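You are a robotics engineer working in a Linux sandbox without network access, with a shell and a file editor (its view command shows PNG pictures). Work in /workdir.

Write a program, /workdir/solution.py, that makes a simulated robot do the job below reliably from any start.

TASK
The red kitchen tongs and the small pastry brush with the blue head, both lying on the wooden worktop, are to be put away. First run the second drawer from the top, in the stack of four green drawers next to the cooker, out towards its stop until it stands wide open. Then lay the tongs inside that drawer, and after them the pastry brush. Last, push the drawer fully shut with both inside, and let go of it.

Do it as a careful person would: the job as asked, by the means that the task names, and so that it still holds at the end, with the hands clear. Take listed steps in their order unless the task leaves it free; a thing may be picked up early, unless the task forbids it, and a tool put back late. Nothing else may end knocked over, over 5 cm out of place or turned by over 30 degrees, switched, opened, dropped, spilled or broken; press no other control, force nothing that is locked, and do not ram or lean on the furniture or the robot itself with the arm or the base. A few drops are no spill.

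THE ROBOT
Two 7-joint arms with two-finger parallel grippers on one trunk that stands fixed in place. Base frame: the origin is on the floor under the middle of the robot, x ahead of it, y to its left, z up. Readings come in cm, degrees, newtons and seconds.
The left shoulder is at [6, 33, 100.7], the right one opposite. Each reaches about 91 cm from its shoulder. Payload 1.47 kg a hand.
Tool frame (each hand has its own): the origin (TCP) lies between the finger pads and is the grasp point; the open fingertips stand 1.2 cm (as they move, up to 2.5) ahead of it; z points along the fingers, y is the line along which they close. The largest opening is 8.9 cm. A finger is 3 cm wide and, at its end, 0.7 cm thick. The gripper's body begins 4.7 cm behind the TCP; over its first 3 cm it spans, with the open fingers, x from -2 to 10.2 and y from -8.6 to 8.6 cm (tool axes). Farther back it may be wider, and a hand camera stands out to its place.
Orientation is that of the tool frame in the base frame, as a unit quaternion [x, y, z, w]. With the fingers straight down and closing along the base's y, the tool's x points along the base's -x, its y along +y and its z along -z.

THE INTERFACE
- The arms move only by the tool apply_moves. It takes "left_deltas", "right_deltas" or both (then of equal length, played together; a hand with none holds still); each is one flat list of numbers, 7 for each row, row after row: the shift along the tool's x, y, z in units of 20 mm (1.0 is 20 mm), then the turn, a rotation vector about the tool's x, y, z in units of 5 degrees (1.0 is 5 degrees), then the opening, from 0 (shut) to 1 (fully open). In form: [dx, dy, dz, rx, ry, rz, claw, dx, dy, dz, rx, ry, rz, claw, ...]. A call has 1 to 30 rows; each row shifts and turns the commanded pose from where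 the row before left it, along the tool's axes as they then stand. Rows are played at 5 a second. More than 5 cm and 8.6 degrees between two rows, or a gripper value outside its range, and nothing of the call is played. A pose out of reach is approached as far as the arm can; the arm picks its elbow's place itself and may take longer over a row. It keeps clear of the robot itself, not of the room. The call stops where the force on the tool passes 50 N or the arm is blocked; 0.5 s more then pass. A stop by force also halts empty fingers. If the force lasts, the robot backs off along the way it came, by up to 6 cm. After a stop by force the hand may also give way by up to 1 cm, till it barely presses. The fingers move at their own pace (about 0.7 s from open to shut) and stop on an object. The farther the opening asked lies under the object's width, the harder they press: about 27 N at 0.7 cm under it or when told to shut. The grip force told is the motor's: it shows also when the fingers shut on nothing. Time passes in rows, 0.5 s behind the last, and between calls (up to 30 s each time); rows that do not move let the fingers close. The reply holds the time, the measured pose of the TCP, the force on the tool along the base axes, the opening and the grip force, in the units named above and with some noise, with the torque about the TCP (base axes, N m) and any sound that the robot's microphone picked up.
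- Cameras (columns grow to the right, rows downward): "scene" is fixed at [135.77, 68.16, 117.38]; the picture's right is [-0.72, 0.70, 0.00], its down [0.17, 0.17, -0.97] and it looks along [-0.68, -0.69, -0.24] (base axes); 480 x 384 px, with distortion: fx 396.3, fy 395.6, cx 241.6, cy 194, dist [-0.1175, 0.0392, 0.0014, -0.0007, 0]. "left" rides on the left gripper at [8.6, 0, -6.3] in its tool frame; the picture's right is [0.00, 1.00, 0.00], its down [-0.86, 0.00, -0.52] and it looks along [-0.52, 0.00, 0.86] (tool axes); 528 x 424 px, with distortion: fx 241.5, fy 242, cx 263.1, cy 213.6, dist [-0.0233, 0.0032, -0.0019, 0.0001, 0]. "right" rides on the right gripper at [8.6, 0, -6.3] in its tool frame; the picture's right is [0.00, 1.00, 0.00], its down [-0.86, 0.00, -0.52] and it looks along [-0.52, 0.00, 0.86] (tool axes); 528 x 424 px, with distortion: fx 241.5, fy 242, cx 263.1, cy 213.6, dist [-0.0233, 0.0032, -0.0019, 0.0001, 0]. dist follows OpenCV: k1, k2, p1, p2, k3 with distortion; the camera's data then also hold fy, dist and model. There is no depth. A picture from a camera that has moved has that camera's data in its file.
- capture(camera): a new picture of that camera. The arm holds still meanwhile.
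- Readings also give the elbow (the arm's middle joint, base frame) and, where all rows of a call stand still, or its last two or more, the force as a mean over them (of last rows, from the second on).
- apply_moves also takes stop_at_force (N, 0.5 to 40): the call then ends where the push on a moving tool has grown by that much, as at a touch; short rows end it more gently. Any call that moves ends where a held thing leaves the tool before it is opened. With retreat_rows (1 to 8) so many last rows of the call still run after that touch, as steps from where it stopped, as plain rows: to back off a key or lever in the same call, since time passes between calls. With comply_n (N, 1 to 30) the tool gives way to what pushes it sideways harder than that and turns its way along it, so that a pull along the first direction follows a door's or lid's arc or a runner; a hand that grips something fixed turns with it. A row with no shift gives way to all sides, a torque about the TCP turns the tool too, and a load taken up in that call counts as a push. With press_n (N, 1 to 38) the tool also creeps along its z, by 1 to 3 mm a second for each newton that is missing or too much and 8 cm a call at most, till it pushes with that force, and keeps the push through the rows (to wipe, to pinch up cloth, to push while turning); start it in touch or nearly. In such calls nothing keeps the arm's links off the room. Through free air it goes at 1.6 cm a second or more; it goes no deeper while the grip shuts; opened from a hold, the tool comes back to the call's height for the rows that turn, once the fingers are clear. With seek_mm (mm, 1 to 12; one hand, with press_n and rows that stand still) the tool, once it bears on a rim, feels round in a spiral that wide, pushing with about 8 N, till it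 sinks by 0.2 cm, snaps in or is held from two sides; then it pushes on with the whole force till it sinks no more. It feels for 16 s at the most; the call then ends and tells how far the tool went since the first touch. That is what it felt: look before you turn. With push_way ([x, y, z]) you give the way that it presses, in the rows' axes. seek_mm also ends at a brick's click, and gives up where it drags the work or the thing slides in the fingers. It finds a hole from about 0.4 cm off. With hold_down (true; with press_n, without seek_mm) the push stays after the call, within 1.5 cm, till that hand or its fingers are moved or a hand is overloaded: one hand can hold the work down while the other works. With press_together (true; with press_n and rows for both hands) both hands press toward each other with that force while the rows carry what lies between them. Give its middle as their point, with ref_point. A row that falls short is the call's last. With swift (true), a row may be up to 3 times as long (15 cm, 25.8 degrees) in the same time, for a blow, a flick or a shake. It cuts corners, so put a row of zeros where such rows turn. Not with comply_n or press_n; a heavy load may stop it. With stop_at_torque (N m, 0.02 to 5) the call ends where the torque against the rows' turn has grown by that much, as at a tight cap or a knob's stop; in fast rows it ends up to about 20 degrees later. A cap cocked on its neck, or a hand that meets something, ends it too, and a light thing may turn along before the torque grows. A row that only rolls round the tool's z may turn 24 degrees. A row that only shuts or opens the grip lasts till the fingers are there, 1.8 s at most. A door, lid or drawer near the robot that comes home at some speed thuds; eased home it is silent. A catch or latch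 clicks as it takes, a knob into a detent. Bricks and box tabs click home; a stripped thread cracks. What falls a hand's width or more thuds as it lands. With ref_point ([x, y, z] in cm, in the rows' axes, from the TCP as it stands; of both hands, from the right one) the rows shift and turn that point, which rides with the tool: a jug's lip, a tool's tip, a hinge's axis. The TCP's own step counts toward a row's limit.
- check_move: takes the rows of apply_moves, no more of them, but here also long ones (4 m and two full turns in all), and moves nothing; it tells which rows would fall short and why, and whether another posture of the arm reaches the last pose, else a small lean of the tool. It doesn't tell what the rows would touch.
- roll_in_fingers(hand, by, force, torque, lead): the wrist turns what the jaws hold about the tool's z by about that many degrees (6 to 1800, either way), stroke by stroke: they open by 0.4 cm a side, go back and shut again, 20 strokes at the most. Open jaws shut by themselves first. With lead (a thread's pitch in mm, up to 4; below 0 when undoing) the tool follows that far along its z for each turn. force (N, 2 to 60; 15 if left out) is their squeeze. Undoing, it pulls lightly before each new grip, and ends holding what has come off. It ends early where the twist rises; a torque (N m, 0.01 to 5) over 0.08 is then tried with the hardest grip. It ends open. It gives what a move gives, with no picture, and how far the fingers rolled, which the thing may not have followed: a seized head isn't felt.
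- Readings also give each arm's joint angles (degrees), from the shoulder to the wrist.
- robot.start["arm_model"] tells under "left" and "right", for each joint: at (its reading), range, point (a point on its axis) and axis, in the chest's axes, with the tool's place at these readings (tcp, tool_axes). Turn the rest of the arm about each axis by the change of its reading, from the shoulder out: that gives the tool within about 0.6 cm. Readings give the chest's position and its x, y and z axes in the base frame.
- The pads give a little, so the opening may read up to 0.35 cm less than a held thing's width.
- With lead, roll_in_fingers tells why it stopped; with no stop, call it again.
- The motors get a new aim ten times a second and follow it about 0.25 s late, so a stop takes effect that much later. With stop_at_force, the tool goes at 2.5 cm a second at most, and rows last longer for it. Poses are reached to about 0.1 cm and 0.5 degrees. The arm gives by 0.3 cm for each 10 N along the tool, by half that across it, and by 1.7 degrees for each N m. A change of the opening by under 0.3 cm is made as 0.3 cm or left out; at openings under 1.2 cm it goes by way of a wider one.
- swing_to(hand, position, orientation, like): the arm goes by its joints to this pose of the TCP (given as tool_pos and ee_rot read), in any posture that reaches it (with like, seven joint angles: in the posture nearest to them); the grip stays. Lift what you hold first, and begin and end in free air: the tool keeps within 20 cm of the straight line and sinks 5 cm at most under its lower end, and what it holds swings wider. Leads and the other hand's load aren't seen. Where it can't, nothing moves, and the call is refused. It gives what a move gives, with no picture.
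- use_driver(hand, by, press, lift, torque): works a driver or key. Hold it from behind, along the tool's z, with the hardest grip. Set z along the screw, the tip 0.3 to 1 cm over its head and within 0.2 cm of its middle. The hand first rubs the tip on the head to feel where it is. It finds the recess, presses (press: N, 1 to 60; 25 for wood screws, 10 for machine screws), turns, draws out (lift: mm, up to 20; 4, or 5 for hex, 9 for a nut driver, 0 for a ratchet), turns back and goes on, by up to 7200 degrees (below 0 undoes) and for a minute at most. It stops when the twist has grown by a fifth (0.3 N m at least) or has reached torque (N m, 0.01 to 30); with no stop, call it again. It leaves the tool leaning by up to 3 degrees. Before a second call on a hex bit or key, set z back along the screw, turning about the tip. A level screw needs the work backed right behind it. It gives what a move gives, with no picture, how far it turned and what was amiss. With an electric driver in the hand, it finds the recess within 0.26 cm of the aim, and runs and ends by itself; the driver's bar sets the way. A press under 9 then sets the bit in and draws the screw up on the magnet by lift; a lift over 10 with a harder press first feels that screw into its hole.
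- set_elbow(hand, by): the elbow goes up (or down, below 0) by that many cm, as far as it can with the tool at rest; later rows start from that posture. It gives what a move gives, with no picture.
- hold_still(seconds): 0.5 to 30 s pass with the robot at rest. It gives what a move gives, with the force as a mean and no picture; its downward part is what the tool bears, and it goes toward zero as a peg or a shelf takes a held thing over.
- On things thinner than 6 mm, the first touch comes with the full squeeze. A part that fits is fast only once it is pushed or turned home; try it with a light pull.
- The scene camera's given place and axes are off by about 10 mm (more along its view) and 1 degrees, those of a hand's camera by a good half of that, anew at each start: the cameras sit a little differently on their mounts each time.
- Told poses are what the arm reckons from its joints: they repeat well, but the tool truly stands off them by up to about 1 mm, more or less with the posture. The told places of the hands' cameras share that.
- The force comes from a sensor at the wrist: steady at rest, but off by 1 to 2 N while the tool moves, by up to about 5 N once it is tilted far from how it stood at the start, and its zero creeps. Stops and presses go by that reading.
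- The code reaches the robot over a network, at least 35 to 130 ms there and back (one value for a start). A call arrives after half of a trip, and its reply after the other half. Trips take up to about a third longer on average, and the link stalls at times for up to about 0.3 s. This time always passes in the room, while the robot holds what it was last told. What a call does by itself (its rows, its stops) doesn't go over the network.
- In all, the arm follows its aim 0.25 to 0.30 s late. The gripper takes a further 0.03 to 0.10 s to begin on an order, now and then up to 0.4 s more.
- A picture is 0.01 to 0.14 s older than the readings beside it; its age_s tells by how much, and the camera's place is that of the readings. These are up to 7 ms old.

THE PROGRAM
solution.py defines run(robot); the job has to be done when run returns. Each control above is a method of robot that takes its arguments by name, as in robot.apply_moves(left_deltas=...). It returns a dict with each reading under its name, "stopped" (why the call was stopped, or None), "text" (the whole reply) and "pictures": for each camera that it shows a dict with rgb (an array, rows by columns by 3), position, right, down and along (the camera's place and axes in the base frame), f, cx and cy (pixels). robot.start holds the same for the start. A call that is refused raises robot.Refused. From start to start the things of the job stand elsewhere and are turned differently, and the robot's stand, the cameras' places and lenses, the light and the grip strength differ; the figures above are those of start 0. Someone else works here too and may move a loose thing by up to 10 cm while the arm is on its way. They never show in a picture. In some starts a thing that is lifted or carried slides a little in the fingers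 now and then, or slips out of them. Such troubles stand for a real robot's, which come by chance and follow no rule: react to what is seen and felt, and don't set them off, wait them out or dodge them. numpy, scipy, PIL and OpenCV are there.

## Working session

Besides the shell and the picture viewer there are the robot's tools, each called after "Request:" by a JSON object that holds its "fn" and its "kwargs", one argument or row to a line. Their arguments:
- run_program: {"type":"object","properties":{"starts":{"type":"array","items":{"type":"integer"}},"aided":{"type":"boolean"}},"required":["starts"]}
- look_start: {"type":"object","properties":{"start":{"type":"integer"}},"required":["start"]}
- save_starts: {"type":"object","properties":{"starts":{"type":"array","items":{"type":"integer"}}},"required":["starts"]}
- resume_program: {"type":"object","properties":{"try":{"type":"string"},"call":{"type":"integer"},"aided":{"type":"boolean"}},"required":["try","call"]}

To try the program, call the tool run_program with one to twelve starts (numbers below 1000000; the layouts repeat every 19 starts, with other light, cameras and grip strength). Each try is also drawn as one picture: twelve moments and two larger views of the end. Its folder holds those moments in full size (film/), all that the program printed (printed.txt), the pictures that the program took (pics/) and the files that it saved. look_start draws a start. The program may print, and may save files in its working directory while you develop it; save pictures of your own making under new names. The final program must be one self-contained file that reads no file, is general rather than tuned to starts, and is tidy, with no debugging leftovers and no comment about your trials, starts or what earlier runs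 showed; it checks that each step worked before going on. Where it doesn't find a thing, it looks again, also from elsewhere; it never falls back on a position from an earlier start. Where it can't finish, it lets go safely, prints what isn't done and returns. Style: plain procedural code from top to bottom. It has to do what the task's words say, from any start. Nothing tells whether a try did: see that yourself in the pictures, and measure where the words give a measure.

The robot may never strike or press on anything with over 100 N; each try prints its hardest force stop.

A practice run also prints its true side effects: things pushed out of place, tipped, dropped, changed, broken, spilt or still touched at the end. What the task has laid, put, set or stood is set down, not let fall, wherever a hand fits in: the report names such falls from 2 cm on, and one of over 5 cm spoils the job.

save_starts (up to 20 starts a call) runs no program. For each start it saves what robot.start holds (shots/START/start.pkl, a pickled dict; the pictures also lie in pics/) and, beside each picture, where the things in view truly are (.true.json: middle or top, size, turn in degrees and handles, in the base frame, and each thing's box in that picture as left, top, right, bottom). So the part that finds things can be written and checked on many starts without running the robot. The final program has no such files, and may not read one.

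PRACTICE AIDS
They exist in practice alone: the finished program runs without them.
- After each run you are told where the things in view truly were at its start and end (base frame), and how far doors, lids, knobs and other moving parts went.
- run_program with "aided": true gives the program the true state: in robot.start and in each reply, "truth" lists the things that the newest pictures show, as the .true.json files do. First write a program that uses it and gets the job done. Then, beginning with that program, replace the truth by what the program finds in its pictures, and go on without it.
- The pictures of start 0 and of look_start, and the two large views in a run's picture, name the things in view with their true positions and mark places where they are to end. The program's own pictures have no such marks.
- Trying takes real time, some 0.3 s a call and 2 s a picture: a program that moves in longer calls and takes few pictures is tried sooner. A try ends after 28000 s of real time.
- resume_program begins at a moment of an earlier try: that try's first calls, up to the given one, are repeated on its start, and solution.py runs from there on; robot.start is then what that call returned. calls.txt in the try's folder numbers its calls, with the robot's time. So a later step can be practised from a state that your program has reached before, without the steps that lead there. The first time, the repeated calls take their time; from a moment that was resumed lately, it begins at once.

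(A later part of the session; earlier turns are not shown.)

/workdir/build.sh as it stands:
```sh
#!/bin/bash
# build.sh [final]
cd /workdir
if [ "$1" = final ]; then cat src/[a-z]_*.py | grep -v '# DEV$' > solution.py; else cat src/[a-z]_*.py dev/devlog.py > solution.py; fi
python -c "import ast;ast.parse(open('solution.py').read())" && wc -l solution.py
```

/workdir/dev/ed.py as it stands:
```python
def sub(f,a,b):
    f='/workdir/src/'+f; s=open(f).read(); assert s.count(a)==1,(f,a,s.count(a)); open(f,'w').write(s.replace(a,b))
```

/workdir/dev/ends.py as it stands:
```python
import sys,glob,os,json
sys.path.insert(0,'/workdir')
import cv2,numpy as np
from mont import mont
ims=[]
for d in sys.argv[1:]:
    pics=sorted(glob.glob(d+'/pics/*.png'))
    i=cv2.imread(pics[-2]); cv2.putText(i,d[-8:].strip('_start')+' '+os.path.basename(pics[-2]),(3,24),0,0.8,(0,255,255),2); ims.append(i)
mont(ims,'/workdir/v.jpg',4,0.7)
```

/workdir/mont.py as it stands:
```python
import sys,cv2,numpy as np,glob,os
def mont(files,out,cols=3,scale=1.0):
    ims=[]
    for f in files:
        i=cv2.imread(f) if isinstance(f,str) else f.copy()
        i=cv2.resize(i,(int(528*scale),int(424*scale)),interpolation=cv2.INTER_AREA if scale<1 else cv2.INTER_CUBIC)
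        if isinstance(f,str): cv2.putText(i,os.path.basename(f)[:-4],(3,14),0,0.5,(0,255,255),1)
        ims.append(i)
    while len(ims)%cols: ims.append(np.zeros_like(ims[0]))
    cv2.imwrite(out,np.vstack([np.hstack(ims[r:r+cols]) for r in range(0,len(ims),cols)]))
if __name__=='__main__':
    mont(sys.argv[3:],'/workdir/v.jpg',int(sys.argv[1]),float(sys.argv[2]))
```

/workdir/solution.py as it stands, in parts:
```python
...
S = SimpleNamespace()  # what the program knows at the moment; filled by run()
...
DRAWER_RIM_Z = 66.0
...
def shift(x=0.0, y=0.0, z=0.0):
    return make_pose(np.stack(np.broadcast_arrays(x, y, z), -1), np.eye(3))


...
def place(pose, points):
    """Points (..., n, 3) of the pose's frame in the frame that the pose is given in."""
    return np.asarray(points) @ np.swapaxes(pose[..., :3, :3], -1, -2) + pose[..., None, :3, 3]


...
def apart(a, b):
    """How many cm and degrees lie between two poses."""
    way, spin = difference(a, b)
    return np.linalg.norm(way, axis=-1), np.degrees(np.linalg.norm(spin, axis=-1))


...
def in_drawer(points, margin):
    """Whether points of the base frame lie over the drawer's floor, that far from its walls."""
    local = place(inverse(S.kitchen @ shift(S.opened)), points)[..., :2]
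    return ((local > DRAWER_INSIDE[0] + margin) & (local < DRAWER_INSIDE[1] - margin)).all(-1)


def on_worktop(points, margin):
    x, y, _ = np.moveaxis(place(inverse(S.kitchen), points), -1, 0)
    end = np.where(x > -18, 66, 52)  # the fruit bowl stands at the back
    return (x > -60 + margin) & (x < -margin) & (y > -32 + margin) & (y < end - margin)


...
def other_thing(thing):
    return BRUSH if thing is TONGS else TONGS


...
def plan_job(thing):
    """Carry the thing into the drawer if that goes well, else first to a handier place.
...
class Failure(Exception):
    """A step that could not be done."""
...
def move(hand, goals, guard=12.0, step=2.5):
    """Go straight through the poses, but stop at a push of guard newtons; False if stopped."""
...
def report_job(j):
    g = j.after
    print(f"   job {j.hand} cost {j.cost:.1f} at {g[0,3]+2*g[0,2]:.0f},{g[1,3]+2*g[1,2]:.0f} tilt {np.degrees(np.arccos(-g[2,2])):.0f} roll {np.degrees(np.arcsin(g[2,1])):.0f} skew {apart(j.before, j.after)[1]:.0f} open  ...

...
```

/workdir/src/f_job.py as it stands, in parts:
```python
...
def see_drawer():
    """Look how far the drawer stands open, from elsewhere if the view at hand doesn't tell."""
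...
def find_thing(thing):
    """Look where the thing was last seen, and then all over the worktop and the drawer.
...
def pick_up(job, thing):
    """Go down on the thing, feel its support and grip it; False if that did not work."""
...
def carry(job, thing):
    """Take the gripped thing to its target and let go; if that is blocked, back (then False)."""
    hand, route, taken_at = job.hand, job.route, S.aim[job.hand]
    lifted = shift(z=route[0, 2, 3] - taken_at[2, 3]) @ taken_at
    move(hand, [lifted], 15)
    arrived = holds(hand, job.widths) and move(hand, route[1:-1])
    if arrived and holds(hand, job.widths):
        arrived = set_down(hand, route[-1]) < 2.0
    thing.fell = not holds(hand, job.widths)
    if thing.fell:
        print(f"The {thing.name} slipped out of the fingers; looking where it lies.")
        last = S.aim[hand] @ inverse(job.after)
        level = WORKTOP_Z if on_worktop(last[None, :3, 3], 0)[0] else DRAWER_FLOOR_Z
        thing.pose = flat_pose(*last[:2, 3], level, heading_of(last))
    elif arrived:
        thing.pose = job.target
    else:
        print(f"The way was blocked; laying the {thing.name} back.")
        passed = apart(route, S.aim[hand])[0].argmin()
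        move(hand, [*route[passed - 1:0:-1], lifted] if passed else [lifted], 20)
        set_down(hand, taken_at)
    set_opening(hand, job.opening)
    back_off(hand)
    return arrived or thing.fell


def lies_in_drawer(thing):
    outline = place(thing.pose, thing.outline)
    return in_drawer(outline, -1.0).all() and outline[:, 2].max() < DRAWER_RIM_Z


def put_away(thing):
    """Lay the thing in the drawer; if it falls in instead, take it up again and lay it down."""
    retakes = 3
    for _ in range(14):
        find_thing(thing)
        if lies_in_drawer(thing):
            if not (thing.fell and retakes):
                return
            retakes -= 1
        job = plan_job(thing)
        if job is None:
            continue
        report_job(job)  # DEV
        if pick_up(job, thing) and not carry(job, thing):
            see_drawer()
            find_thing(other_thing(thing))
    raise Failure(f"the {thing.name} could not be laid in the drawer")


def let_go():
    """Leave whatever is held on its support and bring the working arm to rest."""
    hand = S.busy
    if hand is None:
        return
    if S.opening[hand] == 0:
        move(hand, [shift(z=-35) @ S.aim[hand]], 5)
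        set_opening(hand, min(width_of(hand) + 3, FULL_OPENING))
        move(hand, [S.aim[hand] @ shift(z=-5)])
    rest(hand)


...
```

```bash
cd /workdir && sed -n '/== lay the pastry/,$p' runs/023_start13/trace.txt | grep -v " swing\|off posture\|kitchen\| flat \| tilted \|rival" | sed "s/{'left.*//; s/ q\[[^]]*\]//" | cut -c1-190 | sed -n 14,75p
```

```text
       228.5/403/19 l play K[-3.1 -3.  93. ] F[-0.1 -0.2 -0.2] w 1.96 g 27.8 room 17.6 
       235.1/416/19 l play K[-9.6 -1.1 93. ] F[ 0.   0.  -0.4] w 1.96 g 27.6 room 15.7 
       240.9/428/19 l play K[-1.   1.7 93.1] F[ 0.   0.  -0.1] w 1.92 g 27.6 room 18.2 
       242.3/431/19 l play K[-1.   1.7 93.1] F[-0.1 -0.1  0.2] w 8.88 g 0.2 room 18.2 
       247.3/440/19 l play K[ -0.7   1.6 104. ] F[-0.1 -0.   0.4] w 8.88 g 0.1 room 18.1 
   first pastry brush 0.00 none  
   first pastry brush 0.89 [67.4 12.2 87.0] 53.6 K[-2.0 1.7 87.0] -171.2 err [-0.1 -0.1 0.0] 0.6 
   find pastry brush 0.94 [67.3 12.2 87.0] 52.7 K[-1.9 1.5 87.0] -172.1 err [-0.2 0.1 0.0] -0.3 
   job left cost 1.2 at 6,0 tilt 5 roll -1 skew 2 open 6.8 spare 0.49 -> [24.2 6.5 59.2] -177.1
       270.0/487/23 l play K[ -7.1   0.6 100.6] F[-0.2  0.1  0.3] w 6.76 g 0.1 room 15.0 
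   near pastry brush 0.96 [67.5 12.7 87.0] 53.2 K[-2.4 1.4 87.0] -171.7 err [0.4 0.1 0.0] 0.2 
       273.6/494/23 l play K[-8.2  0.4 93.6] F[-0.2  0.2  0.6] w 6.76 g 0.0 room 17.5 
   near pastry brush 0.91 [67.3 12.5 87.0] 52.7 K[-2.2 1.4 87.0] -172.1 err [0.1 0.1 0.0] -0.3 
       276.0/499/23 l play K[-7.9  0.6 90.6] F[-0.   0.1  0.3] w 6.76 g 0.1 room 17.4 
       279.3/505/23 l play K[-8.   0.6 89.1] F[ 0.  -0.1  1. ] w 6.8 g 0.8 room 17.3 stopped in row 14 (left hand): GUARD
   touch early by 0.01
       280.1/507/23 l play K[-7.9  0.5 89.7] F[-0.1  0.1  0.2] w 6.76 g 0.1 room 17.3 
       281.3/509/23 l play K[-7.9  0.5 89.6] F[-0.4  0.7  1.2] w 3.6 g 27.9 room 17.3 
       283.3/513/23 l play K[-8.   0.6 93.1] F[-0.2 -0.1 -0.3] w 3.6 g 28.2 room 17.5 
       290.7/528/23 l play K[ 0.2  2.  93.2] F[-0.3 -0.1  0.2] w 0.0 g 16.6 room 18.4 stopped in row 17 (left hand): the held thing left the tool; the commanded pose is now the measured one
The pastry brush slipped out of the fingers; looking where it lies.
       292.1/531/23 l play K[ 0.2  2.  93.2] F[-0.3 -0.   0.3] w 6.72 g 0.1 room 18.4 
       297.1/539/23 l play K[  0.9   1.9 104.1] F[-0.   0.1  0.3] w 6.72 g 0.0 room 18.5 
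       302.3/549/23 l play K[13.  -0.  77.7] F[-0.1  0.1  0.3] w 8.88 g 0.0 room 12.4 
   first pastry brush 0.95 [62.2 10.4 59.2] -142.3 K[3.0 -0.8 59.2] -7.2 err [-0.6 -0.0 0.0] -2.3 
   find pastry brush 0.89 [61.3 10.1 58.7] -138.5 K[3.8 -1.2 58.7] -3.4 err [0.3 -0.3 0.0] 1.5 
   job right cost 11.4 at 5,0 tilt 16 roll -0 skew 36 open 8.9 spare 1.16 -> [21.1 8.1 59.2] -161.8
   near pastry brush 0.67 [61.7 9.5 58.8] -140.4 K[4.0 -0.5 58.8] -5.3 err [0.3 0.3 0.0] -0.4 
       335.7/619/32 r play K[ 8.7 -1.3 66.8] F[ 0.5  0.2 -0.2] w 8.88 g 0.0 room 8.3 
   near pastry brush 0.56 [61.8 8.6 58.9] -148.5 K[4.5 0.3 58.9] -13.3 err [0.8 1.2 0.0] -8.5 
       341.1/630/32 r play K[ 8.5 -2.5 77.7] F[0.4 0.2 0. ] w 8.88 g 0.0 room 14.1 
   first pastry brush 0.97 [61.9 10.3 59.2] -142.8 K[3.3 -0.9 59.2] -7.6 err [-0.3 -0.1 0.0] -2.8 
   find pastry brush 0.93 [61.6 10.5 59.9] -141.1 K[3.3 -1.2 59.9] -5.9 err [-0.3 -0.4 0.0] -1.1 
   first pastry brush 0.99 [62.1 9.6 59.2] -142.5 K[3.5 -0.3 59.2] -7.4 err [-0.1 0.5 0.0] -2.5 
   find pastry brush 0.80 [61.4 10.1 59.2] -140.2 K[3.7 -1.1 59.2] -5.0 err [0.1 -0.3 0.0] -0.2 
   job right cost 10.2 at 5,0 tilt 21 roll -0 skew 37 open 8.9 spare 1.13 -> [19.8 6.7 59.2] -3.6
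   near pastry brush 0.95 [61.6 9.8 59.2] -142.1 K[3.8 -0.7 59.2] -7.0 err [0.2 0.1 0.0] -2.1 
       392.6/753/61 r play K[ 9.4 -1.9 66. ] F[0.8 0.  0.6] w 8.88 g 0.0 room 14.1 
   near pastry brush 0.88 [61.3 9.5 59.2] -142.4 K[4.2 -0.8 59.2] -7.2 err [0.6 0.1 0.0] -2.4 
       395.3/759/61 r play K[ 9.9 -2.  63. ] F[0.6 0.1 0.5] w 8.88 g 0.1 room 12.0 
       399.5/767/61 r play K[ 9.9 -2.  60.8] F[0.6 0.1 0.6] w 8.88 g 0.0 room 10.0 stopped in row 18 (right hand): GUARD
   touch early by -0.08
       400.6/770/61 r play K[10.  -2.  61.9] F[ 0.7  0.4 -0.1] w 8.88 g 0.1 room 11.0 
       406.2/783/61 r play K[ 9.6 -2.  62.3] F[-1.1  1.2  2.8] w 3.0 g 27.8 room 11.3 
       411.6/800/61 r play K[10.  -1.9 73.8] F[ 2.9  1.8 -4.1] w 3.0 g 27.4 room 16.3 
       415.9/812/61 r play K[16.   2.1 74.8] F[ 0.4 -0.2 -1.2] w 2.67 g 27.6 room 18.2 stopped in row 11 (right hand): GUARD
The way was blocked; laying the pastry brush back.
       419.8/824/61 r play K[10.1 -1.8 74. ] F[6.1 3.7 0.4] w 2.88 g 27.9 room 16.2 
       421.0/828/61 r play K[10.2 -1.7 73.7] F[4.7 2.8 1.6] w 2.84 g 27.8 room 16.2 stopped in row 1 (right hand): GUARD
       423.0/834/61 r play K[10.3 -1.6 73.8] F[ 0.4  0.3 -0.1] w 8.83 g 0.0 room 16.1 
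       428.0/841/61 r play K[11.7 -3.6 84.3] F[0.4 0.  0.2] w 8.83 g 0.1 room 14.2 
   drawer seen at 9.7 score 0.21, felt 45.8
   drawer seen at 45.4 score 0.49, felt 45.8
   first tongs 0.81 [49.9 2.9 59.2] -148.5 K[16.9 -4.1 59.2] -13.3 err [-0.9 -0.1 0.0] -0.5 
   find tongs 0.85 [49.8 2.8 59.2] -148.5 K[17.1 -4.1 59.2] -13.3 err [-0.7 -0.1 0.0] -0.5 
   other pastry brush 1.02 [65.9 1.8 59.2] -148.2 K[6.4 7.9 59.2] -13.0 err [-0.1 -0.2 0.0] 0.8 
   first pastry brush 0.98 [65.8 1.6 59.2] -148.5 K[6.6 8.0 59.2] -13.3 err [0.1 -0.1 0.0] 0.5 
   find pastry brush 1.01 [65.7 1.6 59.2] -148.7 K[6.6 8.0 59.2] -13.6 err [0.1 -0.1 0.0] 0.3 
== push the drawer shut 453.5
       468.4/904/65 r play K[49.8  1.6 66.1] F[1.1 0.2 0.9] w 3.04 g 0.1 room 6.0 
       471.6/908/65 r play K[46.2  0.4 63. ] F[1.3 0.1 0.8] w 3.04 g 0.1 room 6.7 
       472.8/910/65 r play K[46.2  0.4 63. ] F[0.4 0.  1.9] w 1.16 g 28.1 room 6.7 
```

```bash
cd /workdir && python - <<'E'
exec(open('/workdir/dev/ed.py').read())
s=open('src/f_job.py').read()
i=s.index('def lies_in_drawer('); j=s.index('def let_go(')
s=s[:i]+'''def put_away(thing):
    """Lay the thing in the drawer; if it falls in, lay it anew where it is easy to get at."""
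    for _ in range(14):
        find_thing(thing)
        outline = place(thing.pose, thing.outline)
        inside = in_drawer(outline, -1).all() and outline[:, 2].max() < DRAWER_RIM_Z
        under_worktop = on_worktop(outline, -1).any()
        if inside and (under_worktop or not thing.fell):
            return
        job, thing.fell = plan_job(thing), False
        if inside and (job is None or job.cost > 5):
            return
        if job: report_job(job)  # DEV
        if job and pick_up(job, thing) and not carry(job, thing):
            see_drawer()
            find_thing(other_thing(thing))
    raise Failure(f"the {thing.name} could not be laid in the drawer")


'''+s[j:]
open('src/f_job.py','w').write(s)
sub('f_job.py','''        passed = apart(route, S.aim[hand])[0].argmin()
        move(hand, [*route[passed - 1:0:-1], lifted] if passed else [lifted], 20)
''','''        passed = route[1:apart(route, S.aim[hand])[0].argmin()]
        move(hand, [*passed[::-1], lifted, shift(z=1.5) @ taken_at], 20)
''')
E
./build.sh; sed -n '/^def carry(/,/^def let_go/p' solution.py
```

```text
1421 solution.py
def carry(job, thing):
    """Take the gripped thing to its target and let go; if that is blocked, back (then False)."""
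    hand, route, taken_at = job.hand, job.route, S.aim[job.hand]
    lifted = shift(z=route[0, 2, 3] - taken_at[2, 3]) @ taken_at
    move(hand, [lifted], 15)
    arrived = holds(hand, job.widths) and move(hand, route[1:-1])
    if arrived and holds(hand, job.widths):
        arrived = set_down(hand, route[-1]) < 2.0
    thing.fell = not holds(hand, job.widths)
    if thing.fell:
        print(f"The {thing.name} slipped out of the fingers; looking where it lies.")
        last = S.aim[hand] @ inverse(job.after)
        level = WORKTOP_Z if on_worktop(last[None, :3, 3], 0)[0] else DRAWER_FLOOR_Z
        thing.pose = flat_pose(*last[:2, 3], level, heading_of(last))
    elif arrived:
        thing.pose = job.target
    else:
        print(f"The way was blocked; laying the {thing.name} back.")
        passed = route[1:apart(route, S.aim[hand])[0].argmin()]
        move(hand, [*passed[::-1], lifted, shift(z=1.5) @ taken_at], 20)
        set_down(hand, taken_at)
    set_opening(hand, job.opening)
    back_off(hand)
    return arrived or thing.fell


def put_away(thing):
    """Lay the thing in the drawer; if it falls in, lay it anew where it is easy to get at."""
    for _ in range(14):
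        find_thing(thing)
        outline = place(thing.pose, thing.outline)
        inside = in_drawer(outline, -1).all() and outline[:, 2].max() < DRAWER_RIM_Z
        under_worktop = on_worktop(outline, -1).any()
        if inside and (under_worktop or not thing.fell):
            return
        job, thing.fell = plan_job(thing), False
        if inside and (job is None or job.cost > 5):
            return
        if job: report_job(job)  # DEV
        if job and pick_up(job, thing) and not carry(job, thing):
            see_drawer()
            find_thing(other_thing(thing))
    raise Failure(f"the {thing.name} could not be laid in the drawer")


def let_go():
```

Request:
{"fn": "run_program", "kwargs": {
  "starts": [9001,9002,9003,9004,9005,9006,9007,9008,9009,9010],
  "aided": true
}}

```text
start 9001: the program ran to its end; ended at 345 s after 162 calls; force stops 0; side effects: none; picture: runs/024_start9001/film.png
truly, at the start (base frame, cm): second left kitchen unit drawer middle [78.3, -32.3, 61.0], slid to 0.0 (shut 0.0, open 45.5); tongs middle [89.5, -21.0, 88.5], turned 154.0 degrees; pastry brush middle [76.7, -34.3, 87.6], turned -21.0 degrees; dishwasher power button middle [46.0, -33.7, 74.5], slid to -0.0 (shut 0.0, open 0.2); dishwasher program dial middle [38.3, -40.1, 75.1], turned to 0.0 degrees (shut 0.0, open 240.0)
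truly, at the end (base frame, cm): second left kitchen unit drawer middle [78.3, -32.3, 61.0], slid to 0.0 (shut 0.0, open 45.5); dishwasher program dial middle [38.3, -40.1, 75.1], turned to 0.0 degrees (shut 0.0, open 240.0); lemon middle [39.3, -79.4, 94.7], turned 169.0 degrees; clementine middle [36.5, -78.8, 89.8], turned 135.0 degrees; clementine middle [42.2, -79.7, 89.7], turned 136.0 degrees; fruit bowl middle [38.9, -82.7, 90.9], turned 135.0 degrees
truly, parts that move: second left kitchen unit drawer slides from 0 (shut) to 455 (open) mm: 0 at the start, 0 to 455 on the way, 0 at the end; dishwasher power button slides from 0 (shut) to 2 (open) mm: -0 at the start, -0 to -0 on the way, -0 at the end; dishwasher program dial turns from 0 (shut) to 240 (open) degrees: 0 at the start, 0 to 0 on the way, 0 at the end; cooker front right knob turns from 180 (shut) to 0 (open) degrees: 180 at the start, 180 to 180 on the way, 180 at the end; top left kitchen unit drawer slides from 0 (shut) to 455 (open) mm: 0 at the start, 0 to 0 on the way, 0 at the end; cooker back right knob turns from 180 (shut) to 0 (open) degrees: 180 at the start, 180 to 180 on the way, 180 at the end; oven temperature knob turns from 0 (shut) to 260 (open) degrees: -0 at the start, -0 to -0 on the way, -0 at the end; third left kitchen unit drawer slides from 0 (shut) to 455 (open) mm: 0 at the start, 0 to 0 on the way, 0 at the end
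The tongs slipped out of the fingers; looking where it lies.
The pastry brush slipped out of the fingers; looking where it lies.
The tongs and the pastry brush are in the drawer, and the drawer is shut.

start 9002: the program ran to its end; ended at 318 s after 138 calls; force stops 0; side effects: none; picture: runs/024_start9002/film.png
truly, at the start (base frame, cm): second left kitchen unit drawer middle [71.2, -46.5, 61.0], slid to 0.0 (shut 0.0, open 45.5); tongs middle [84.1, -47.3, 88.5], turned -20.0 degrees; pastry brush middle [76.2, -73.3, 87.6], turned -95.0 degrees; dishwasher power button middle [38.9, -47.8, 74.5], slid to -0.0 (shut 0.0, open 0.2); dishwasher program dial middle [31.2, -54.3, 75.1], turned to 0.0 degrees (shut 0.0, open 240.0)
truly, at the end (base frame, cm): second left kitchen unit drawer middle [71.2, -46.5, 61.0], slid to -0.0 (shut 0.0, open 45.5); dishwasher program dial middle [31.2, -54.3, 75.1], turned to 0.0 degrees (shut 0.0, open 240.0)
truly, parts that move: second left kitchen unit drawer slides from 0 (shut) to 455 (open) mm: 0 at the start, 0 to 383.6 on the way, -0 at the end; dishwasher power button slides from 0 (shut) to 2 (open) mm: -0 at the start, -0 to -0 on the way, -0 at the end; dishwasher program dial turns from 0 (shut) to 240 (open) degrees: 0 at the start, 0 to 0 on the way, 0 at the end; top left kitchen unit drawer slides from 0 (shut) to 455 (open) mm: 0 at the start, 0 to 0 on the way, 0 at the end; cooker front right knob turns from 180 (shut) to 0 (open) degrees: 180 at the start, 180 to 180 on the way, 180 at the end; cooker back right knob turns from 180 (shut) to 0 (open) degrees: 180 at the start, 180 to 180 on the way, 180 at the end; oven temperature knob turns from 0 (shut) to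 260 (open) degrees: -0 at the start, -0 to -0 on the way, -0 at the end; third left kitchen unit drawer slides from 0 (shut) to 455 (open) mm: 0 at the start, 0 to 0 on the way, 0 at the end
The tongs and the pastry brush are in the drawer, and the drawer is shut.

start 9003: the program ran to its end; ended at 337 s after 149 calls; force stops 0; side effects: none; picture: runs/024_start9003/film.png
truly, at the start (base frame, cm): second left kitchen unit drawer middle [85.4, -25.3, 61.0], slid to 0.0 (shut 0.0, open 45.5); tongs middle [80.2, -19.8, 88.5], turned -18.0 degrees; pastry brush middle [51.9, -50.8, 87.6], turned 146.0 degrees; dishwasher program dial middle [45.4, -33.1, 75.1], turned to 0.0 degrees (shut 0.0, open 240.0); dishwasher power button middle [53.1, -26.6, 74.5], slid to -0.0 (shut 0.0, open 0.2)
truly, at the end (base frame, cm): second left kitchen unit drawer middle [85.4, -25.3, 61.0], slid to 0.0 (shut 0.0, open 45.5); lemon middle [46.3, -72.4, 94.7], turned 169.0 degrees; clementine middle [43.6, -71.7, 89.8], turned 135.0 degrees; clementine middle [49.2, -72.7, 89.7], turned 136.0 degrees; fruit bowl middle [46.0, -75.7, 90.9], turned 135.0 degrees; dishwasher program dial middle [45.4, -33.1, 75.1], turned to 0.0 degrees (shut 0.0, open 240.0); pepper middle [46.2, -79.5, 91.2], turned 164.0 degrees; banana middle [53.0, -76.9, 94.2], turned 175.0 degrees
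truly, parts that move: second left kitchen unit drawer slides from 0 (shut) to 455 (open) mm: 0 at the start, 0 to 455 on the way, 0 at the end; dishwasher program dial turns from 0 (shut) to 240 (open) degrees: 0 at the start, 0 to 0 on the way, 0 at the end; dishwasher power button slides from 0 (shut) to 2 (open) mm: -0 at the start, -0 to -0 on the way, -0 at the end; dishwasher start button slides from 0 (shut) to 2 (open) mm: -0 at the start, -0 to -0 on the way, -0 at the end; top left kitchen unit drawer slides from 0 (shut) to 455 (open) mm: 0 at the start, 0 to 0 on the way, 0 at the end; cooker front right knob turns from 180 (shut) to 0 (open) degrees: 180 at the start, 180 to 180 on the way, 180 at the end; cooker back right knob turns from 180 (shut) to 0 (open) degrees: 180 at the start, 180 to 180 on the way, 180 at the end; oven temperature knob turns from 0 (shut) to 260 (open) degrees: -0 at the start, -0 to -0 on the way, -0 at the end
The tongs and the pastry brush are in the drawer, and the drawer is shut.

start 9004: the program ran to its end; ended at 305 s after 136 calls; force stops 0; side effects: none; picture: runs/024_start9004/film.png
truly, at the start (base frame, cm): second left kitchen unit drawer middle [88.9, -28.8, 61.0], slid to 0.0 (shut 0.0, open 45.5); tongs middle [84.2, -20.3, 88.5], turned 140.0 degrees; pastry brush middle [60.5, -34.6, 87.6], turned -179.0 degrees; dishwasher program dial middle [48.9, -36.6, 75.1], turned to 0.0 degrees (shut 0.0, open 240.0); dishwasher power button middle [56.6, -30.2, 74.5], slid to -0.0 (shut 0.0, open 0.2)
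truly, at the end (base frame, cm): second left kitchen unit drawer middle [88.9, -28.8, 61.0], slid to -0.0 (shut 0.0, open 45.5); lemon middle [49.9, -75.9, 94.7], turned 169.0 degrees; clementine middle [47.1, -75.2, 89.8], turned 135.0 degrees; dishwasher program dial middle [48.9, -36.6, 75.1], turned to 0.0 degrees (shut 0.0, open 240.0); fruit bowl middle [49.5, -79.2, 90.9], turned 135.0 degrees
truly, parts that move: second left kitchen unit drawer slides from 0 (shut) to 455 (open) mm: 0 at the start, 0 to 455 on the way, -0 at the end; dishwasher program dial turns from 0 (shut) to 240 (open) degrees: 0 at the start, 0 to 0 on the way, 0 at the end; dishwasher power button slides from 0 (shut) to 2 (open) mm: -0 at the start, -0 to -0 on the way, -0 at the end; dishwasher start button slides from 0 (shut) to 2 (open) mm: -0 at the start, -0 to -0 on the way, -0 at the end; cooker front right knob turns from 180 (shut) to 0 (open) degrees: 180 at the start, 180 to 180 on the way, 180 at the end; cooker back right knob turns from 180 (shut) to 0 (open) degrees: 180 at the start, 180 to 180 on the way, 180 at the end; top left kitchen unit drawer slides from 0 (shut) to 455 (open) mm: 0 at the start, 0 to 0 on the way, 0 at the end; third left kitchen unit drawer slides from 0 (shut) to 455 (open) mm: 0 at the start, 0 to 0 on the way, 0 at the end
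The tongs and the pastry brush are in the drawer, and the drawer is shut.

start 9005: the program ran to its end; ended at 366 s after 165 calls; force stops 0; side effects: none; picture: runs/024_start9005/film.png
truly, at the start (base frame, cm): second left kitchen unit drawer middle [88.9, -28.8, 61.0], slid to 0.0 (shut 0.0, open 45.5); tongs middle [83.8, -27.5, 88.5], turned -13.0 degrees; pastry brush middle [66.9, -43.3, 87.6], turned -47.0 degrees; dishwasher program dial middle [48.9, -36.6, 75.1], turned to 0.0 degrees (shut 0.0, open 240.0); dishwasher power button middle [56.6, -30.2, 74.5], slid to -0.0 (shut 0.0, open 0.2)
truly, at the end (base frame, cm): second left kitchen unit drawer middle [88.9, -28.8, 61.0], slid to 0.0 (shut 0.0, open 45.5); lemon middle [49.9, -75.9, 94.7], turned 169.0 degrees; clementine middle [47.1, -75.2, 89.8], turned 135.0 degrees; dishwasher program dial middle [48.9, -36.6, 75.1], turned to 0.0 degrees (shut 0.0, open 240.0); fruit bowl middle [49.5, -79.2, 90.9], turned 135.0 degrees
truly, parts that move: second left kitchen unit drawer slides from 0 (shut) to 455 (open) mm: 0 at the start, 0 to 455 on the way, 0 at the end; dishwasher program dial turns from 0 (shut) to 240 (open) degrees: 0 at the start, 0 to 0 on the way, 0 at the end; dishwasher power button slides from 0 (shut) to 2 (open) mm: -0 at the start, -0 to -0 on the way, -0 at the end; dishwasher start button slides from 0 (shut) to 2 (open) mm: -0 at the start, -0 to -0 on the way, -0 at the end; cooker front right knob turns from 180 (shut) to 0 (open) degrees: 180 at the start, 180 to 180 on the way, 180 at the end; top left kitchen unit drawer slides from 0 (shut) to 455 (open) mm: 0 at the start, 0 to 0 on the way, 0 at the end; cooker back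 right knob turns from 180 (shut) to 0 (open) degrees: 180 at the start, 180 to 180 on the way, 180 at the end; third left kitchen unit drawer slides from 0 (shut) to 455 (open) mm: 0 at the start, 0 to 0 on the way, 0 at the end
The tongs slipped out of the fingers; looking where it lies.
The pastry brush slipped out of the fingers; looking where it lies.
The tongs and the pastry brush are in the drawer, and the drawer is shut.

start 9006: the program ran to its end; ended at 351 s after 143 calls; force stops 0; side effects: none; picture: runs/024_start9006/film.png
truly, at the start (base frame, cm): second left kitchen unit drawer middle [88.9, -28.8, 61.0], slid to 0.0 (shut 0.0, open 45.5); tongs middle [91.4, -11.6, 88.5], turned 151.0 degrees; pastry brush middle [73.1, -33.1, 87.6], turned 114.0 degrees; dishwasher program dial middle [48.9, -36.6, 75.1], turned to 0.0 degrees (shut 0.0, open 240.0); dishwasher power button middle [56.6, -30.2, 74.5], slid to -0.0 (shut 0.0, open 0.2)
truly, at the end (base frame, cm): second left kitchen unit drawer middle [88.9, -28.8, 61.0], slid to -0.0 (shut 0.0, open 45.5); lemon middle [49.9, -75.9, 94.7], turned 169.0 degrees; clementine middle [47.1, -75.2, 89.8], turned 135.0 degrees; dishwasher program dial middle [48.9, -36.6, 75.1], turned to 0.0 degrees (shut 0.0, open 240.0); fruit bowl middle [49.5, -79.2, 90.9], turned 135.0 degrees
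truly, parts that move: second left kitchen unit drawer slides from 0 (shut) to 455 (open) mm: 0 at the start, 0 to 455 on the way, -0 at the end; dishwasher program dial turns from 0 (shut) to 240 (open) degrees: 0 at the start, 0 to 0 on the way, 0 at the end; dishwasher power button slides from 0 (shut) to 2 (open) mm: -0 at the start, -0 to -0 on the way, -0 at the end; dishwasher start button slides from 0 (shut) to 2 (open) mm: -0 at the start, -0 to -0 on the way, -0 at the end; cooker front right knob turns from 180 (shut) to 0 (open) degrees: 180 at the start, 180 to 180 on the way, 180 at the end; cooker back right knob turns from 180 (shut) to 0 (open) degrees: 180 at the start, 180 to 180 on the way, 180 at the end; top left kitchen unit drawer slides from 0 (shut) to 455 (open) mm: 0 at the start, 0 to 0 on the way, 0 at the end; oven temperature knob turns from 0 (shut) to 260 (open) degrees: -0 at the start, -0 to -0 on the way, -0 at the end
The tongs and the pastry brush are in the drawer, and the drawer is shut.

start 9007: the program ran to its end; ended at 348 s after 161 calls; force stops 0; side effects: none; picture: runs/024_start9007/film.png
truly, at the start (base frame, cm): second left kitchen unit drawer middle [85.4, -25.3, 61.0], slid to 0.0 (shut 0.0, open 45.5); tongs middle [81.6, -11.3, 88.5], turned -75.0 degrees; pastry brush middle [62.8, -33.8, 87.6], turned 35.0 degrees; lemon middle [46.3, -72.4, 94.7], turned 169.0 degrees; clementine middle [43.6, -71.7, 89.8], turned 135.0 degrees; fruit bowl middle [46.0, -75.7, 90.9], turned 135.0 degrees; clementine middle [49.2, -72.7, 89.7], turned 136.0 degrees; pepper middle [46.2, -79.5, 91.2], turned 164.0 degrees; banana middle [53.0, -76.9, 94.2], turned 175.0 degrees; coffee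 press lid middle [60.5, -84.5, 104.6], turned 135.0 degrees; coffee press plunger middle [60.5, -84.5, 93.6], slid to 12.5 (shut 0.0, open 12.5); coffee press middle [62.3, -86.3, 95.8], turned 135.0 degrees; oat box middle [50.6, -101.5, 99.2], turned 127.0 degrees
truly, at the end (base frame, cm): second left kitchen unit drawer middle [85.4, -25.3, 61.0], slid to -0.0 (shut 0.0, open 45.5); lemon middle [46.3, -72.4, 94.7], turned 169.0 degrees; clementine middle [43.6, -71.7, 89.8], turned 135.0 degrees; clementine middle [49.2, -72.7, 89.7], turned 136.0 degrees; fruit bowl middle [46.0, -75.7, 90.9], turned 135.0 degrees; pepper middle [46.2, -79.5, 91.2], turned 164.0 degrees; banana middle [53.0, -76.9, 94.2], turned 175.0 degrees; dishwasher program dial middle [45.4, -33.1, 75.1], turned to 0.0 degrees (shut 0.0, open 240.0)
truly, parts that move: second left kitchen unit drawer slides from 0 (shut) to 455 (open) mm: 0 at the start, 0 to 455 on the way, -0 at the end; coffee press plunger slides from 0 (shut) to 125 (open) mm: 125 at the start, 125 to 125 on the way, 125 at the end; dishwasher program dial turns from 0 (shut) to 240 (open) degrees: 0 at the start, 0 to 0 on the way, 0 at the end; worktop light switch slides from 0 (shut) to 14 (open) mm: 0 at the start, 0 to 0 on the way, 0 at the end; top left kitchen unit drawer slides from 0 (shut) to 455 (open) mm: 0 at the start, 0 to 0 on the way, 0 at the end; cooker front right knob turns from 180 (shut) to 0 (open) degrees: 180 at the start, 180 to 180 on the way, 180 at the end; dishwasher power button slides from 0 (shut) to 2 (open) mm: -0 at the start, -0 to -0 on the way, -0 at the end; cooker back right knob turns from 180 (shut) to 0 (open) degrees: 180 at the start, 180 to 180 on the way, 180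 at the end
The tongs slipped out of the fingers; looking where it lies.
The pastry brush slipped out of the fingers; looking where it lies.
The tongs and the pastry brush are in the drawer, and the drawer is shut.

start 9008: the program ran to its end; ended at 334 s after 150 calls; force stops 0; side effects: none; picture: runs/024_start9008/film.png
truly, at the start (base frame, cm): second left kitchen unit drawer middle [81.8, 28.8, 61.0], slid to 0.0 (shut 0.0, open 45.5); tongs middle [81.0, 39.6, 88.5], turned 119.0 degrees; pastry brush middle [86.4, 3.1, 87.6], turned -166.0 degrees; cooker front right knob middle [43.3, 33.0, 78.7], turned to 180.0 degrees (shut 180.0, open 0.0); cooker back right knob middle [37.7, 38.7, 78.7], turned to 180.0 degrees (shut 180.0, open 0.0); oven temperature knob middle [31.3, 45.0, 78.7], turned to -0.0 degrees (shut 0.0, open 260.0)
truly, at the end (base frame, cm): second left kitchen unit drawer middle [81.8, 28.8, 61.0], slid to 0.0 (shut 0.0, open 45.5); tongs middle [87.1, 27.1, 60.7], turned 38.0 degrees; second left kitchen unit drawer inside top [86.3, 33.2, 59.2], turned -45.0 degrees; pastry brush middle [81.2, 37.6, 59.8], turned -124.0 degrees; oven temperature knob middle [31.3, 45.0, 78.7], turned to -0.0 degrees (shut 0.0, open 260.0); oven function knob middle [24.9, 51.4, 78.7], turned to -0.0 degrees (shut 0.0, open 90.0); cooker back right knob middle [37.7, 38.7, 78.7], turned to 180.0 degrees (shut 180.0, open 0.0); cooker back left knob middle [18.6, 57.8, 78.7], turned to 180.0 degrees (shut 180.0, open 0.0); cooker front right knob middle [43.3, 33.0, 78.7], turned to 180.0 degrees (shut 180.0, open 0.0); cooker front left knob middle [12.9, 63.4, 78.7], turned to 180.0 degrees (shut 180.0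, open 0.0); hood visor middle [53.5, 67.0, 137.3], slid to 11.5 (shut 0.0, open 11.5)
truly, parts that move: second left kitchen unit drawer slides from 0 (shut) to 455 (open) mm: 0 at the start, 0 to 455 on the way, 0 at the end; cooker front right knob turns from 180 (shut) to 0 (open) degrees: 180 at the start, 180 to 180 on the way, 180 at the end; cooker back right knob turns from 180 (shut) to 0 (open) degrees: 180 at the start, 180 to 180 on the way, 180 at the end; oven temperature knob turns from 0 (shut) to 260 (open) degrees: -0 at the start, -0 to -0 on the way, -0 at the end; oven function knob turns from 0 (shut) to 90 (open) degrees: -0 at the start, -0 to -0 on the way, -0 at the end; cooker back left knob turns from 180 (shut) to 0 (open) degrees: 180 at the start, 180 to 180 on the way, 180 at the end; cooker front left knob turns from 180 (shut) to 0 (open) degrees: 180 at the start, 180 to 180 on the way, 180 at the end; hood visor slides from 0 (shut) to 115 (open) mm: 115 at the start, 115 to 115 on the way, 115 at the end
The tongs and the pastry brush are in the drawer, and the drawer is shut.

start 9009: the program ran to its end; ended at 353 s after 151 calls; force stops 0; side effects: none; picture: runs/024_start9009/film.png
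truly, at the start (base frame, cm): second left kitchen unit drawer middle [85.4, -25.3, 61.0], slid to 0.0 (shut 0.0, open 45.5); tongs middle [79.0, -41.7, 88.5], turned 137.0 degrees; pastry brush middle [57.5, -45.0, 87.6], turned 140.0 degrees; dishwasher program dial middle [45.4, -33.1, 75.1], turned to 0.0 degrees (shut 0.0, open 240.0)
truly, at the end (base frame, cm): second left kitchen unit drawer middle [85.4, -25.3, 61.0], slid to 0.0 (shut 0.0, open 45.5); lemon middle [46.3, -72.4, 94.7], turned 169.0 degrees; clementine middle [43.6, -71.7, 89.8], turned 135.0 degrees; dishwasher start button middle [28.3, -51.4, 74.5], slid to -0.0 (shut 0.0, open 0.2); clementine middle [49.2, -72.7, 89.7], turned 136.0 degrees; fruit bowl middle [46.0, -75.7, 90.9], turned 135.0 degrees; dishwasher program dial middle [45.4, -33.1, 75.1], turned to 0.0 degrees (shut 0.0, open 240.0); pepper middle [46.2, -79.5, 91.2], turned 164.0 degrees; banana middle [53.0, -76.9, 94.2], turned 175.0 degrees
truly, parts that move: second left kitchen unit drawer slides from 0 (shut) to 455 (open) mm: 0 at the start, 0 to 455 on the way, 0 at the end; dishwasher program dial turns from 0 (shut) to 240 (open) degrees: 0 at the start, 0 to 0 on the way, 0 at the end; dishwasher start button slides from 0 (shut) to 2 (open) mm: -0 at the start, -0 to -0 on the way, -0 at the end; dishwasher power button slides from 0 (shut) to 2 (open) mm: -0 at the start, -0 to -0 on the way, -0 at the end; cooker front right knob turns from 180 (shut) to 0 (open) degrees: 180 at the start, 180 to 180 on the way, 180 at the end; cooker back right knob turns from 180 (shut) to 0 (open) degrees: 180 at the start, 180 to 180 on the way, 180 at the end; top left kitchen unit drawer slides from 0 (shut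) to 455 (open) mm: 0 at the start, 0 to 0 on the way, 0 at the end; oven temperature knob turns from 0 (shut) to 260 (open) degrees: -0 at the start, -0 to -0 on the way, -0 at the end
The tongs and the pastry brush are in the drawer, and the drawer is shut.

start 9010: the program ran to its end; ended at 423 s after 184 calls; force stops 0; side effects: none; picture: runs/024_start9010/film.png
truly, at the start (base frame, cm): second left kitchen unit drawer middle [42.5, -78.2, 61.0], slid to 0.0 (shut 0.0, open 45.5); tongs middle [56.1, -91.8, 88.5], turned -69.0 degrees; pastry brush middle [14.7, -88.7, 87.6], turned -130.0 degrees; fruit bowl middle [-21.0, -86.0, 90.9], turned 90.0 degrees; coffee press lid middle [-17.0, -102.5, 104.6], turned 90.0 degrees; dishwasher program dial middle [8.7, -55.5, 75.1], turned to 0.0 degrees (shut 0.0, open 240.0); coffee press plunger middle [-17.0, -102.5, 93.6], slid to 12.5 (shut 0.0, open 12.5); coffee press middle [-17.0, -105.1, 95.8], turned 90.0 degrees
truly, at the end (base frame, cm): second left kitchen unit drawer middle [42.5, -78.2, 61.0], slid to -0.0 (shut 0.0, open 45.5); dishwasher program dial middle [8.7, -55.5, 75.1], turned to 0.0 degrees (shut 0.0, open 240.0)
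truly, parts that move: second left kitchen unit drawer slides from 0 (shut) to 455 (open) mm: 0 at the start, 0 to 455 on the way, -0 at the end; dishwasher program dial turns from 0 (shut) to 240 (open) degrees: 0 at the start, 0 to 0 on the way, 0 at the end; coffee press plunger slides from 0 (shut) to 125 (open) mm: 125 at the start, 125 to 125 on the way, 125 at the end; cooker front right knob turns from 180 (shut) to 0 (open) degrees: 180 at the start, 180 to 180 on the way, 180 at the end; dishwasher power button slides from 0 (shut) to 2 (open) mm: -0 at the start, -0 to -0 on the way, -0 at the end; cooker back right knob turns from 180 (shut) to 0 (open) degrees: 180 at the start, 180 to 180 on the way, 180 at the end; top left kitchen unit drawer slides from 0 (shut) to 455 (open) mm: 0 at the start, 0 to 0 on the way, 0 at the end; third left kitchen unit drawer slides from 0 (shut) to 455 (open) mm: 0 at the start, 0 to 0 on the way, 0 at the end
The pastry brush slipped out of the fingers; looking where it lies.
The pastry brush slipped out of the fingers; looking where it lies.
The tongs and the pastry brush are in the drawer, and the drawer is shut.
```

```bash
cd /workdir && for d in runs/024_start*; do echo "## $d" | cut -c1-30; grep -h "left the tool\|^   job\|slipped\|blocked" $d/trace.txt | sed "s/ q\[[^]]*\]//; s/stopped in row.*//; s/ open.*->/ ->/" | cut -c1-110 | grep -v "^The"; done | head -70; python dev/ends.py runs/024_start*
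```

```text
## runs/024_start9001
   job right cost 5.1 at 2,0 tilt 39 roll -3 skew 8 -> [18.3 -5.7 59.2] 20.4
   job right cost 3.4 at 0,0 tilt 36 roll -9 skew 0 -> [18.6 -5.6 59.2] 8.4
       161.1/310/14 r play K[19.7 -5.1 90.8] F[-0.1  0.2  0.1] w 0.0 g 22.1 room 6.7 
   job right cost 2.6 at 6,0 tilt 21 roll 1 skew 0 -> [30.5 -1.6 59.2] -112.5
       209.0/393/17 r play K[-18.6  -2.   93.3] F[-0.5 -0.1  0.3] w 0.0 g 22.5 room 18.7 
   job right cost 2.4 at 6,0 tilt 9 roll 1 skew 1 -> [30.9 1.2 59.2] -108.2
## runs/024_start9002
   job right cost 3.8 at 0,0 tilt 21 roll -2 skew 8 -> [17.9 -1.9 59.2] -149.8
   job right cost 6.8 at 5,0 tilt 47 roll -3 skew 16 -> [-22.7 13.2 87.0] 128.8
   job right cost 2.3 at 6,0 tilt 6 roll 1 skew 1 -> [15.1 7.6 59.2] -168.9
## runs/024_start9003
   job right cost 1.7 at 0,0 tilt 16 roll -0 skew 2 -> [20.8 -3.8 59.2] -168.1
   job right cost 2.1 at 0,0 tilt 8 roll 0 skew 2 -> [21.1 3.6 59.2] -175.9
   job right cost 1.3 at 6,0 tilt 1 roll -1 skew 1 -> [19.3 -7.3 59.2] 9.5
## runs/024_start9004
   job right cost 3.5 at 0,0 tilt 32 roll -13 skew 3 -> [19.2 -5.5 59.2] -0.3
   job right cost 2.2 at 0,0 tilt 12 roll -10 skew 1 -> [17.5 -4.7 59.2] -4.8
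   job right cost 2.2 at 6,0 tilt 8 roll 0 skew 0 -> [18.5 8.1 59.2] -9.0
## runs/024_start9005
   job right cost 2.2 at 0,0 tilt 18 roll -3 skew 0 -> [20.1 -4.5 59.2] -175.1
       118.1/219/9 r play K[-13.9   3.7  93.6] F[0.2 0.2 0. ] w 0.0 g 21.2 room 17.0 
   job right cost 2.2 at 0,0 tilt 17 roll -3 skew 0 -> [21.0 -3.9 59.2] -171.6
   job right cost 2.6 at 6,0 tilt 2 roll 0 skew 2 -> [20.1 5.2 59.2] 14.5
       236.6/440/14 r play K[-9.2 11.2 93.1] F[ 0.4  0.4 -0.3] w 0.0 g 22.3 room 17.6 
   job right cost 1.7 at 6,0 tilt 2 roll 0 skew 0 -> [20.8 5.7 59.2] 11.0
## runs/024_start9006
   job right cost 7.7 at 12,3 tilt 28 roll -13 skew 3 -> [-21.9 30.2 87.0] 19.5
   job right cost 2.6 at 0,0 tilt 9 roll -1 skew 1 -> [17.2 -4.6 59.2] 14.8
   job right cost 1.9 at 6,0 tilt 3 roll 0 skew 1 -> [13.8 3.7 59.2] 30.9
## runs/024_start9007
   job right cost 3.9 at 0,0 tilt 21 roll 19 skew 2 -> [19.9 -7.1 59.2] 175.9
       154.3/287/11 r play K[19.8 -6.6 65.8] F[ 0.1 -0.2  0. ] w 0.0 g 22.5 room 11.0 
   job right cost 1.0 at 6,0 tilt 5 roll 1 skew 1 -> [16.0 4.5 59.2] -9.3
       225.7/424/22 r play K[21.8  3.6 91.5] F[ 0.6  0.3 -0.1] w 0.0 g 22.7 room 19.9 
   job right cost 0.4 at 6,0 tilt 1 roll -0 skew 2 -> [19.0 3.6 59.2] -8.2
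## runs/024_start9008
   job left cost 3.5 at 0,0 tilt 23 roll -12 skew 3 -> [21.7 6.4 59.2] -179.6
   job left cost 2.4 at 0,0 tilt 14 roll 10 skew 5 -> [21.1 5.2 59.2] 177.7
   job left cost 3.2 at 6,0 tilt 33 roll 0 skew 3 -> [15.7 -6.5 59.2] 8.3
## runs/024_start9009
   job right cost 2.2 at 0,0 tilt 20 roll -5 skew 1 -> [17.4 -4.4 59.2] -1.3
   job right cost 2.0 at 0,0 tilt 21 roll -1 skew 2 -> [17.9 2.4 59.2] 6.3
   job right cost 2.2 at 6,0 tilt 8 roll -0 skew 2 -> [21.0 -8.3 59.2] 8.9
## runs/024_start9010
   job right cost 2.5 at 0,0 tilt 18 roll 3 skew 1 -> [21.1 -2.8 59.2] -162.5
   job right cost 3.4 at 6,0 tilt 12 roll 0 skew 4 -> [16.4 5.7 59.2] 172.5
       234.4/455/11 r play K[11.   6.6 72.2] F[ 0.1  0.1 -0.1] w 0.0 g 22.7 room 8.7 
   job right cost 4.1 at 6,0 tilt 5 roll -2 skew 5 -> [18.2 7.0 59.2] -178.3
       286.5/548/15 r play K[12.1  6.9 71.1] F[0.2 0.2 0.1] w 0.0 g 17.4 room 9.8 
   job right cost 3.7 at 6,0 tilt 4 roll -1 skew 2 -> [17.3 6.8 59.2] 179.9
```

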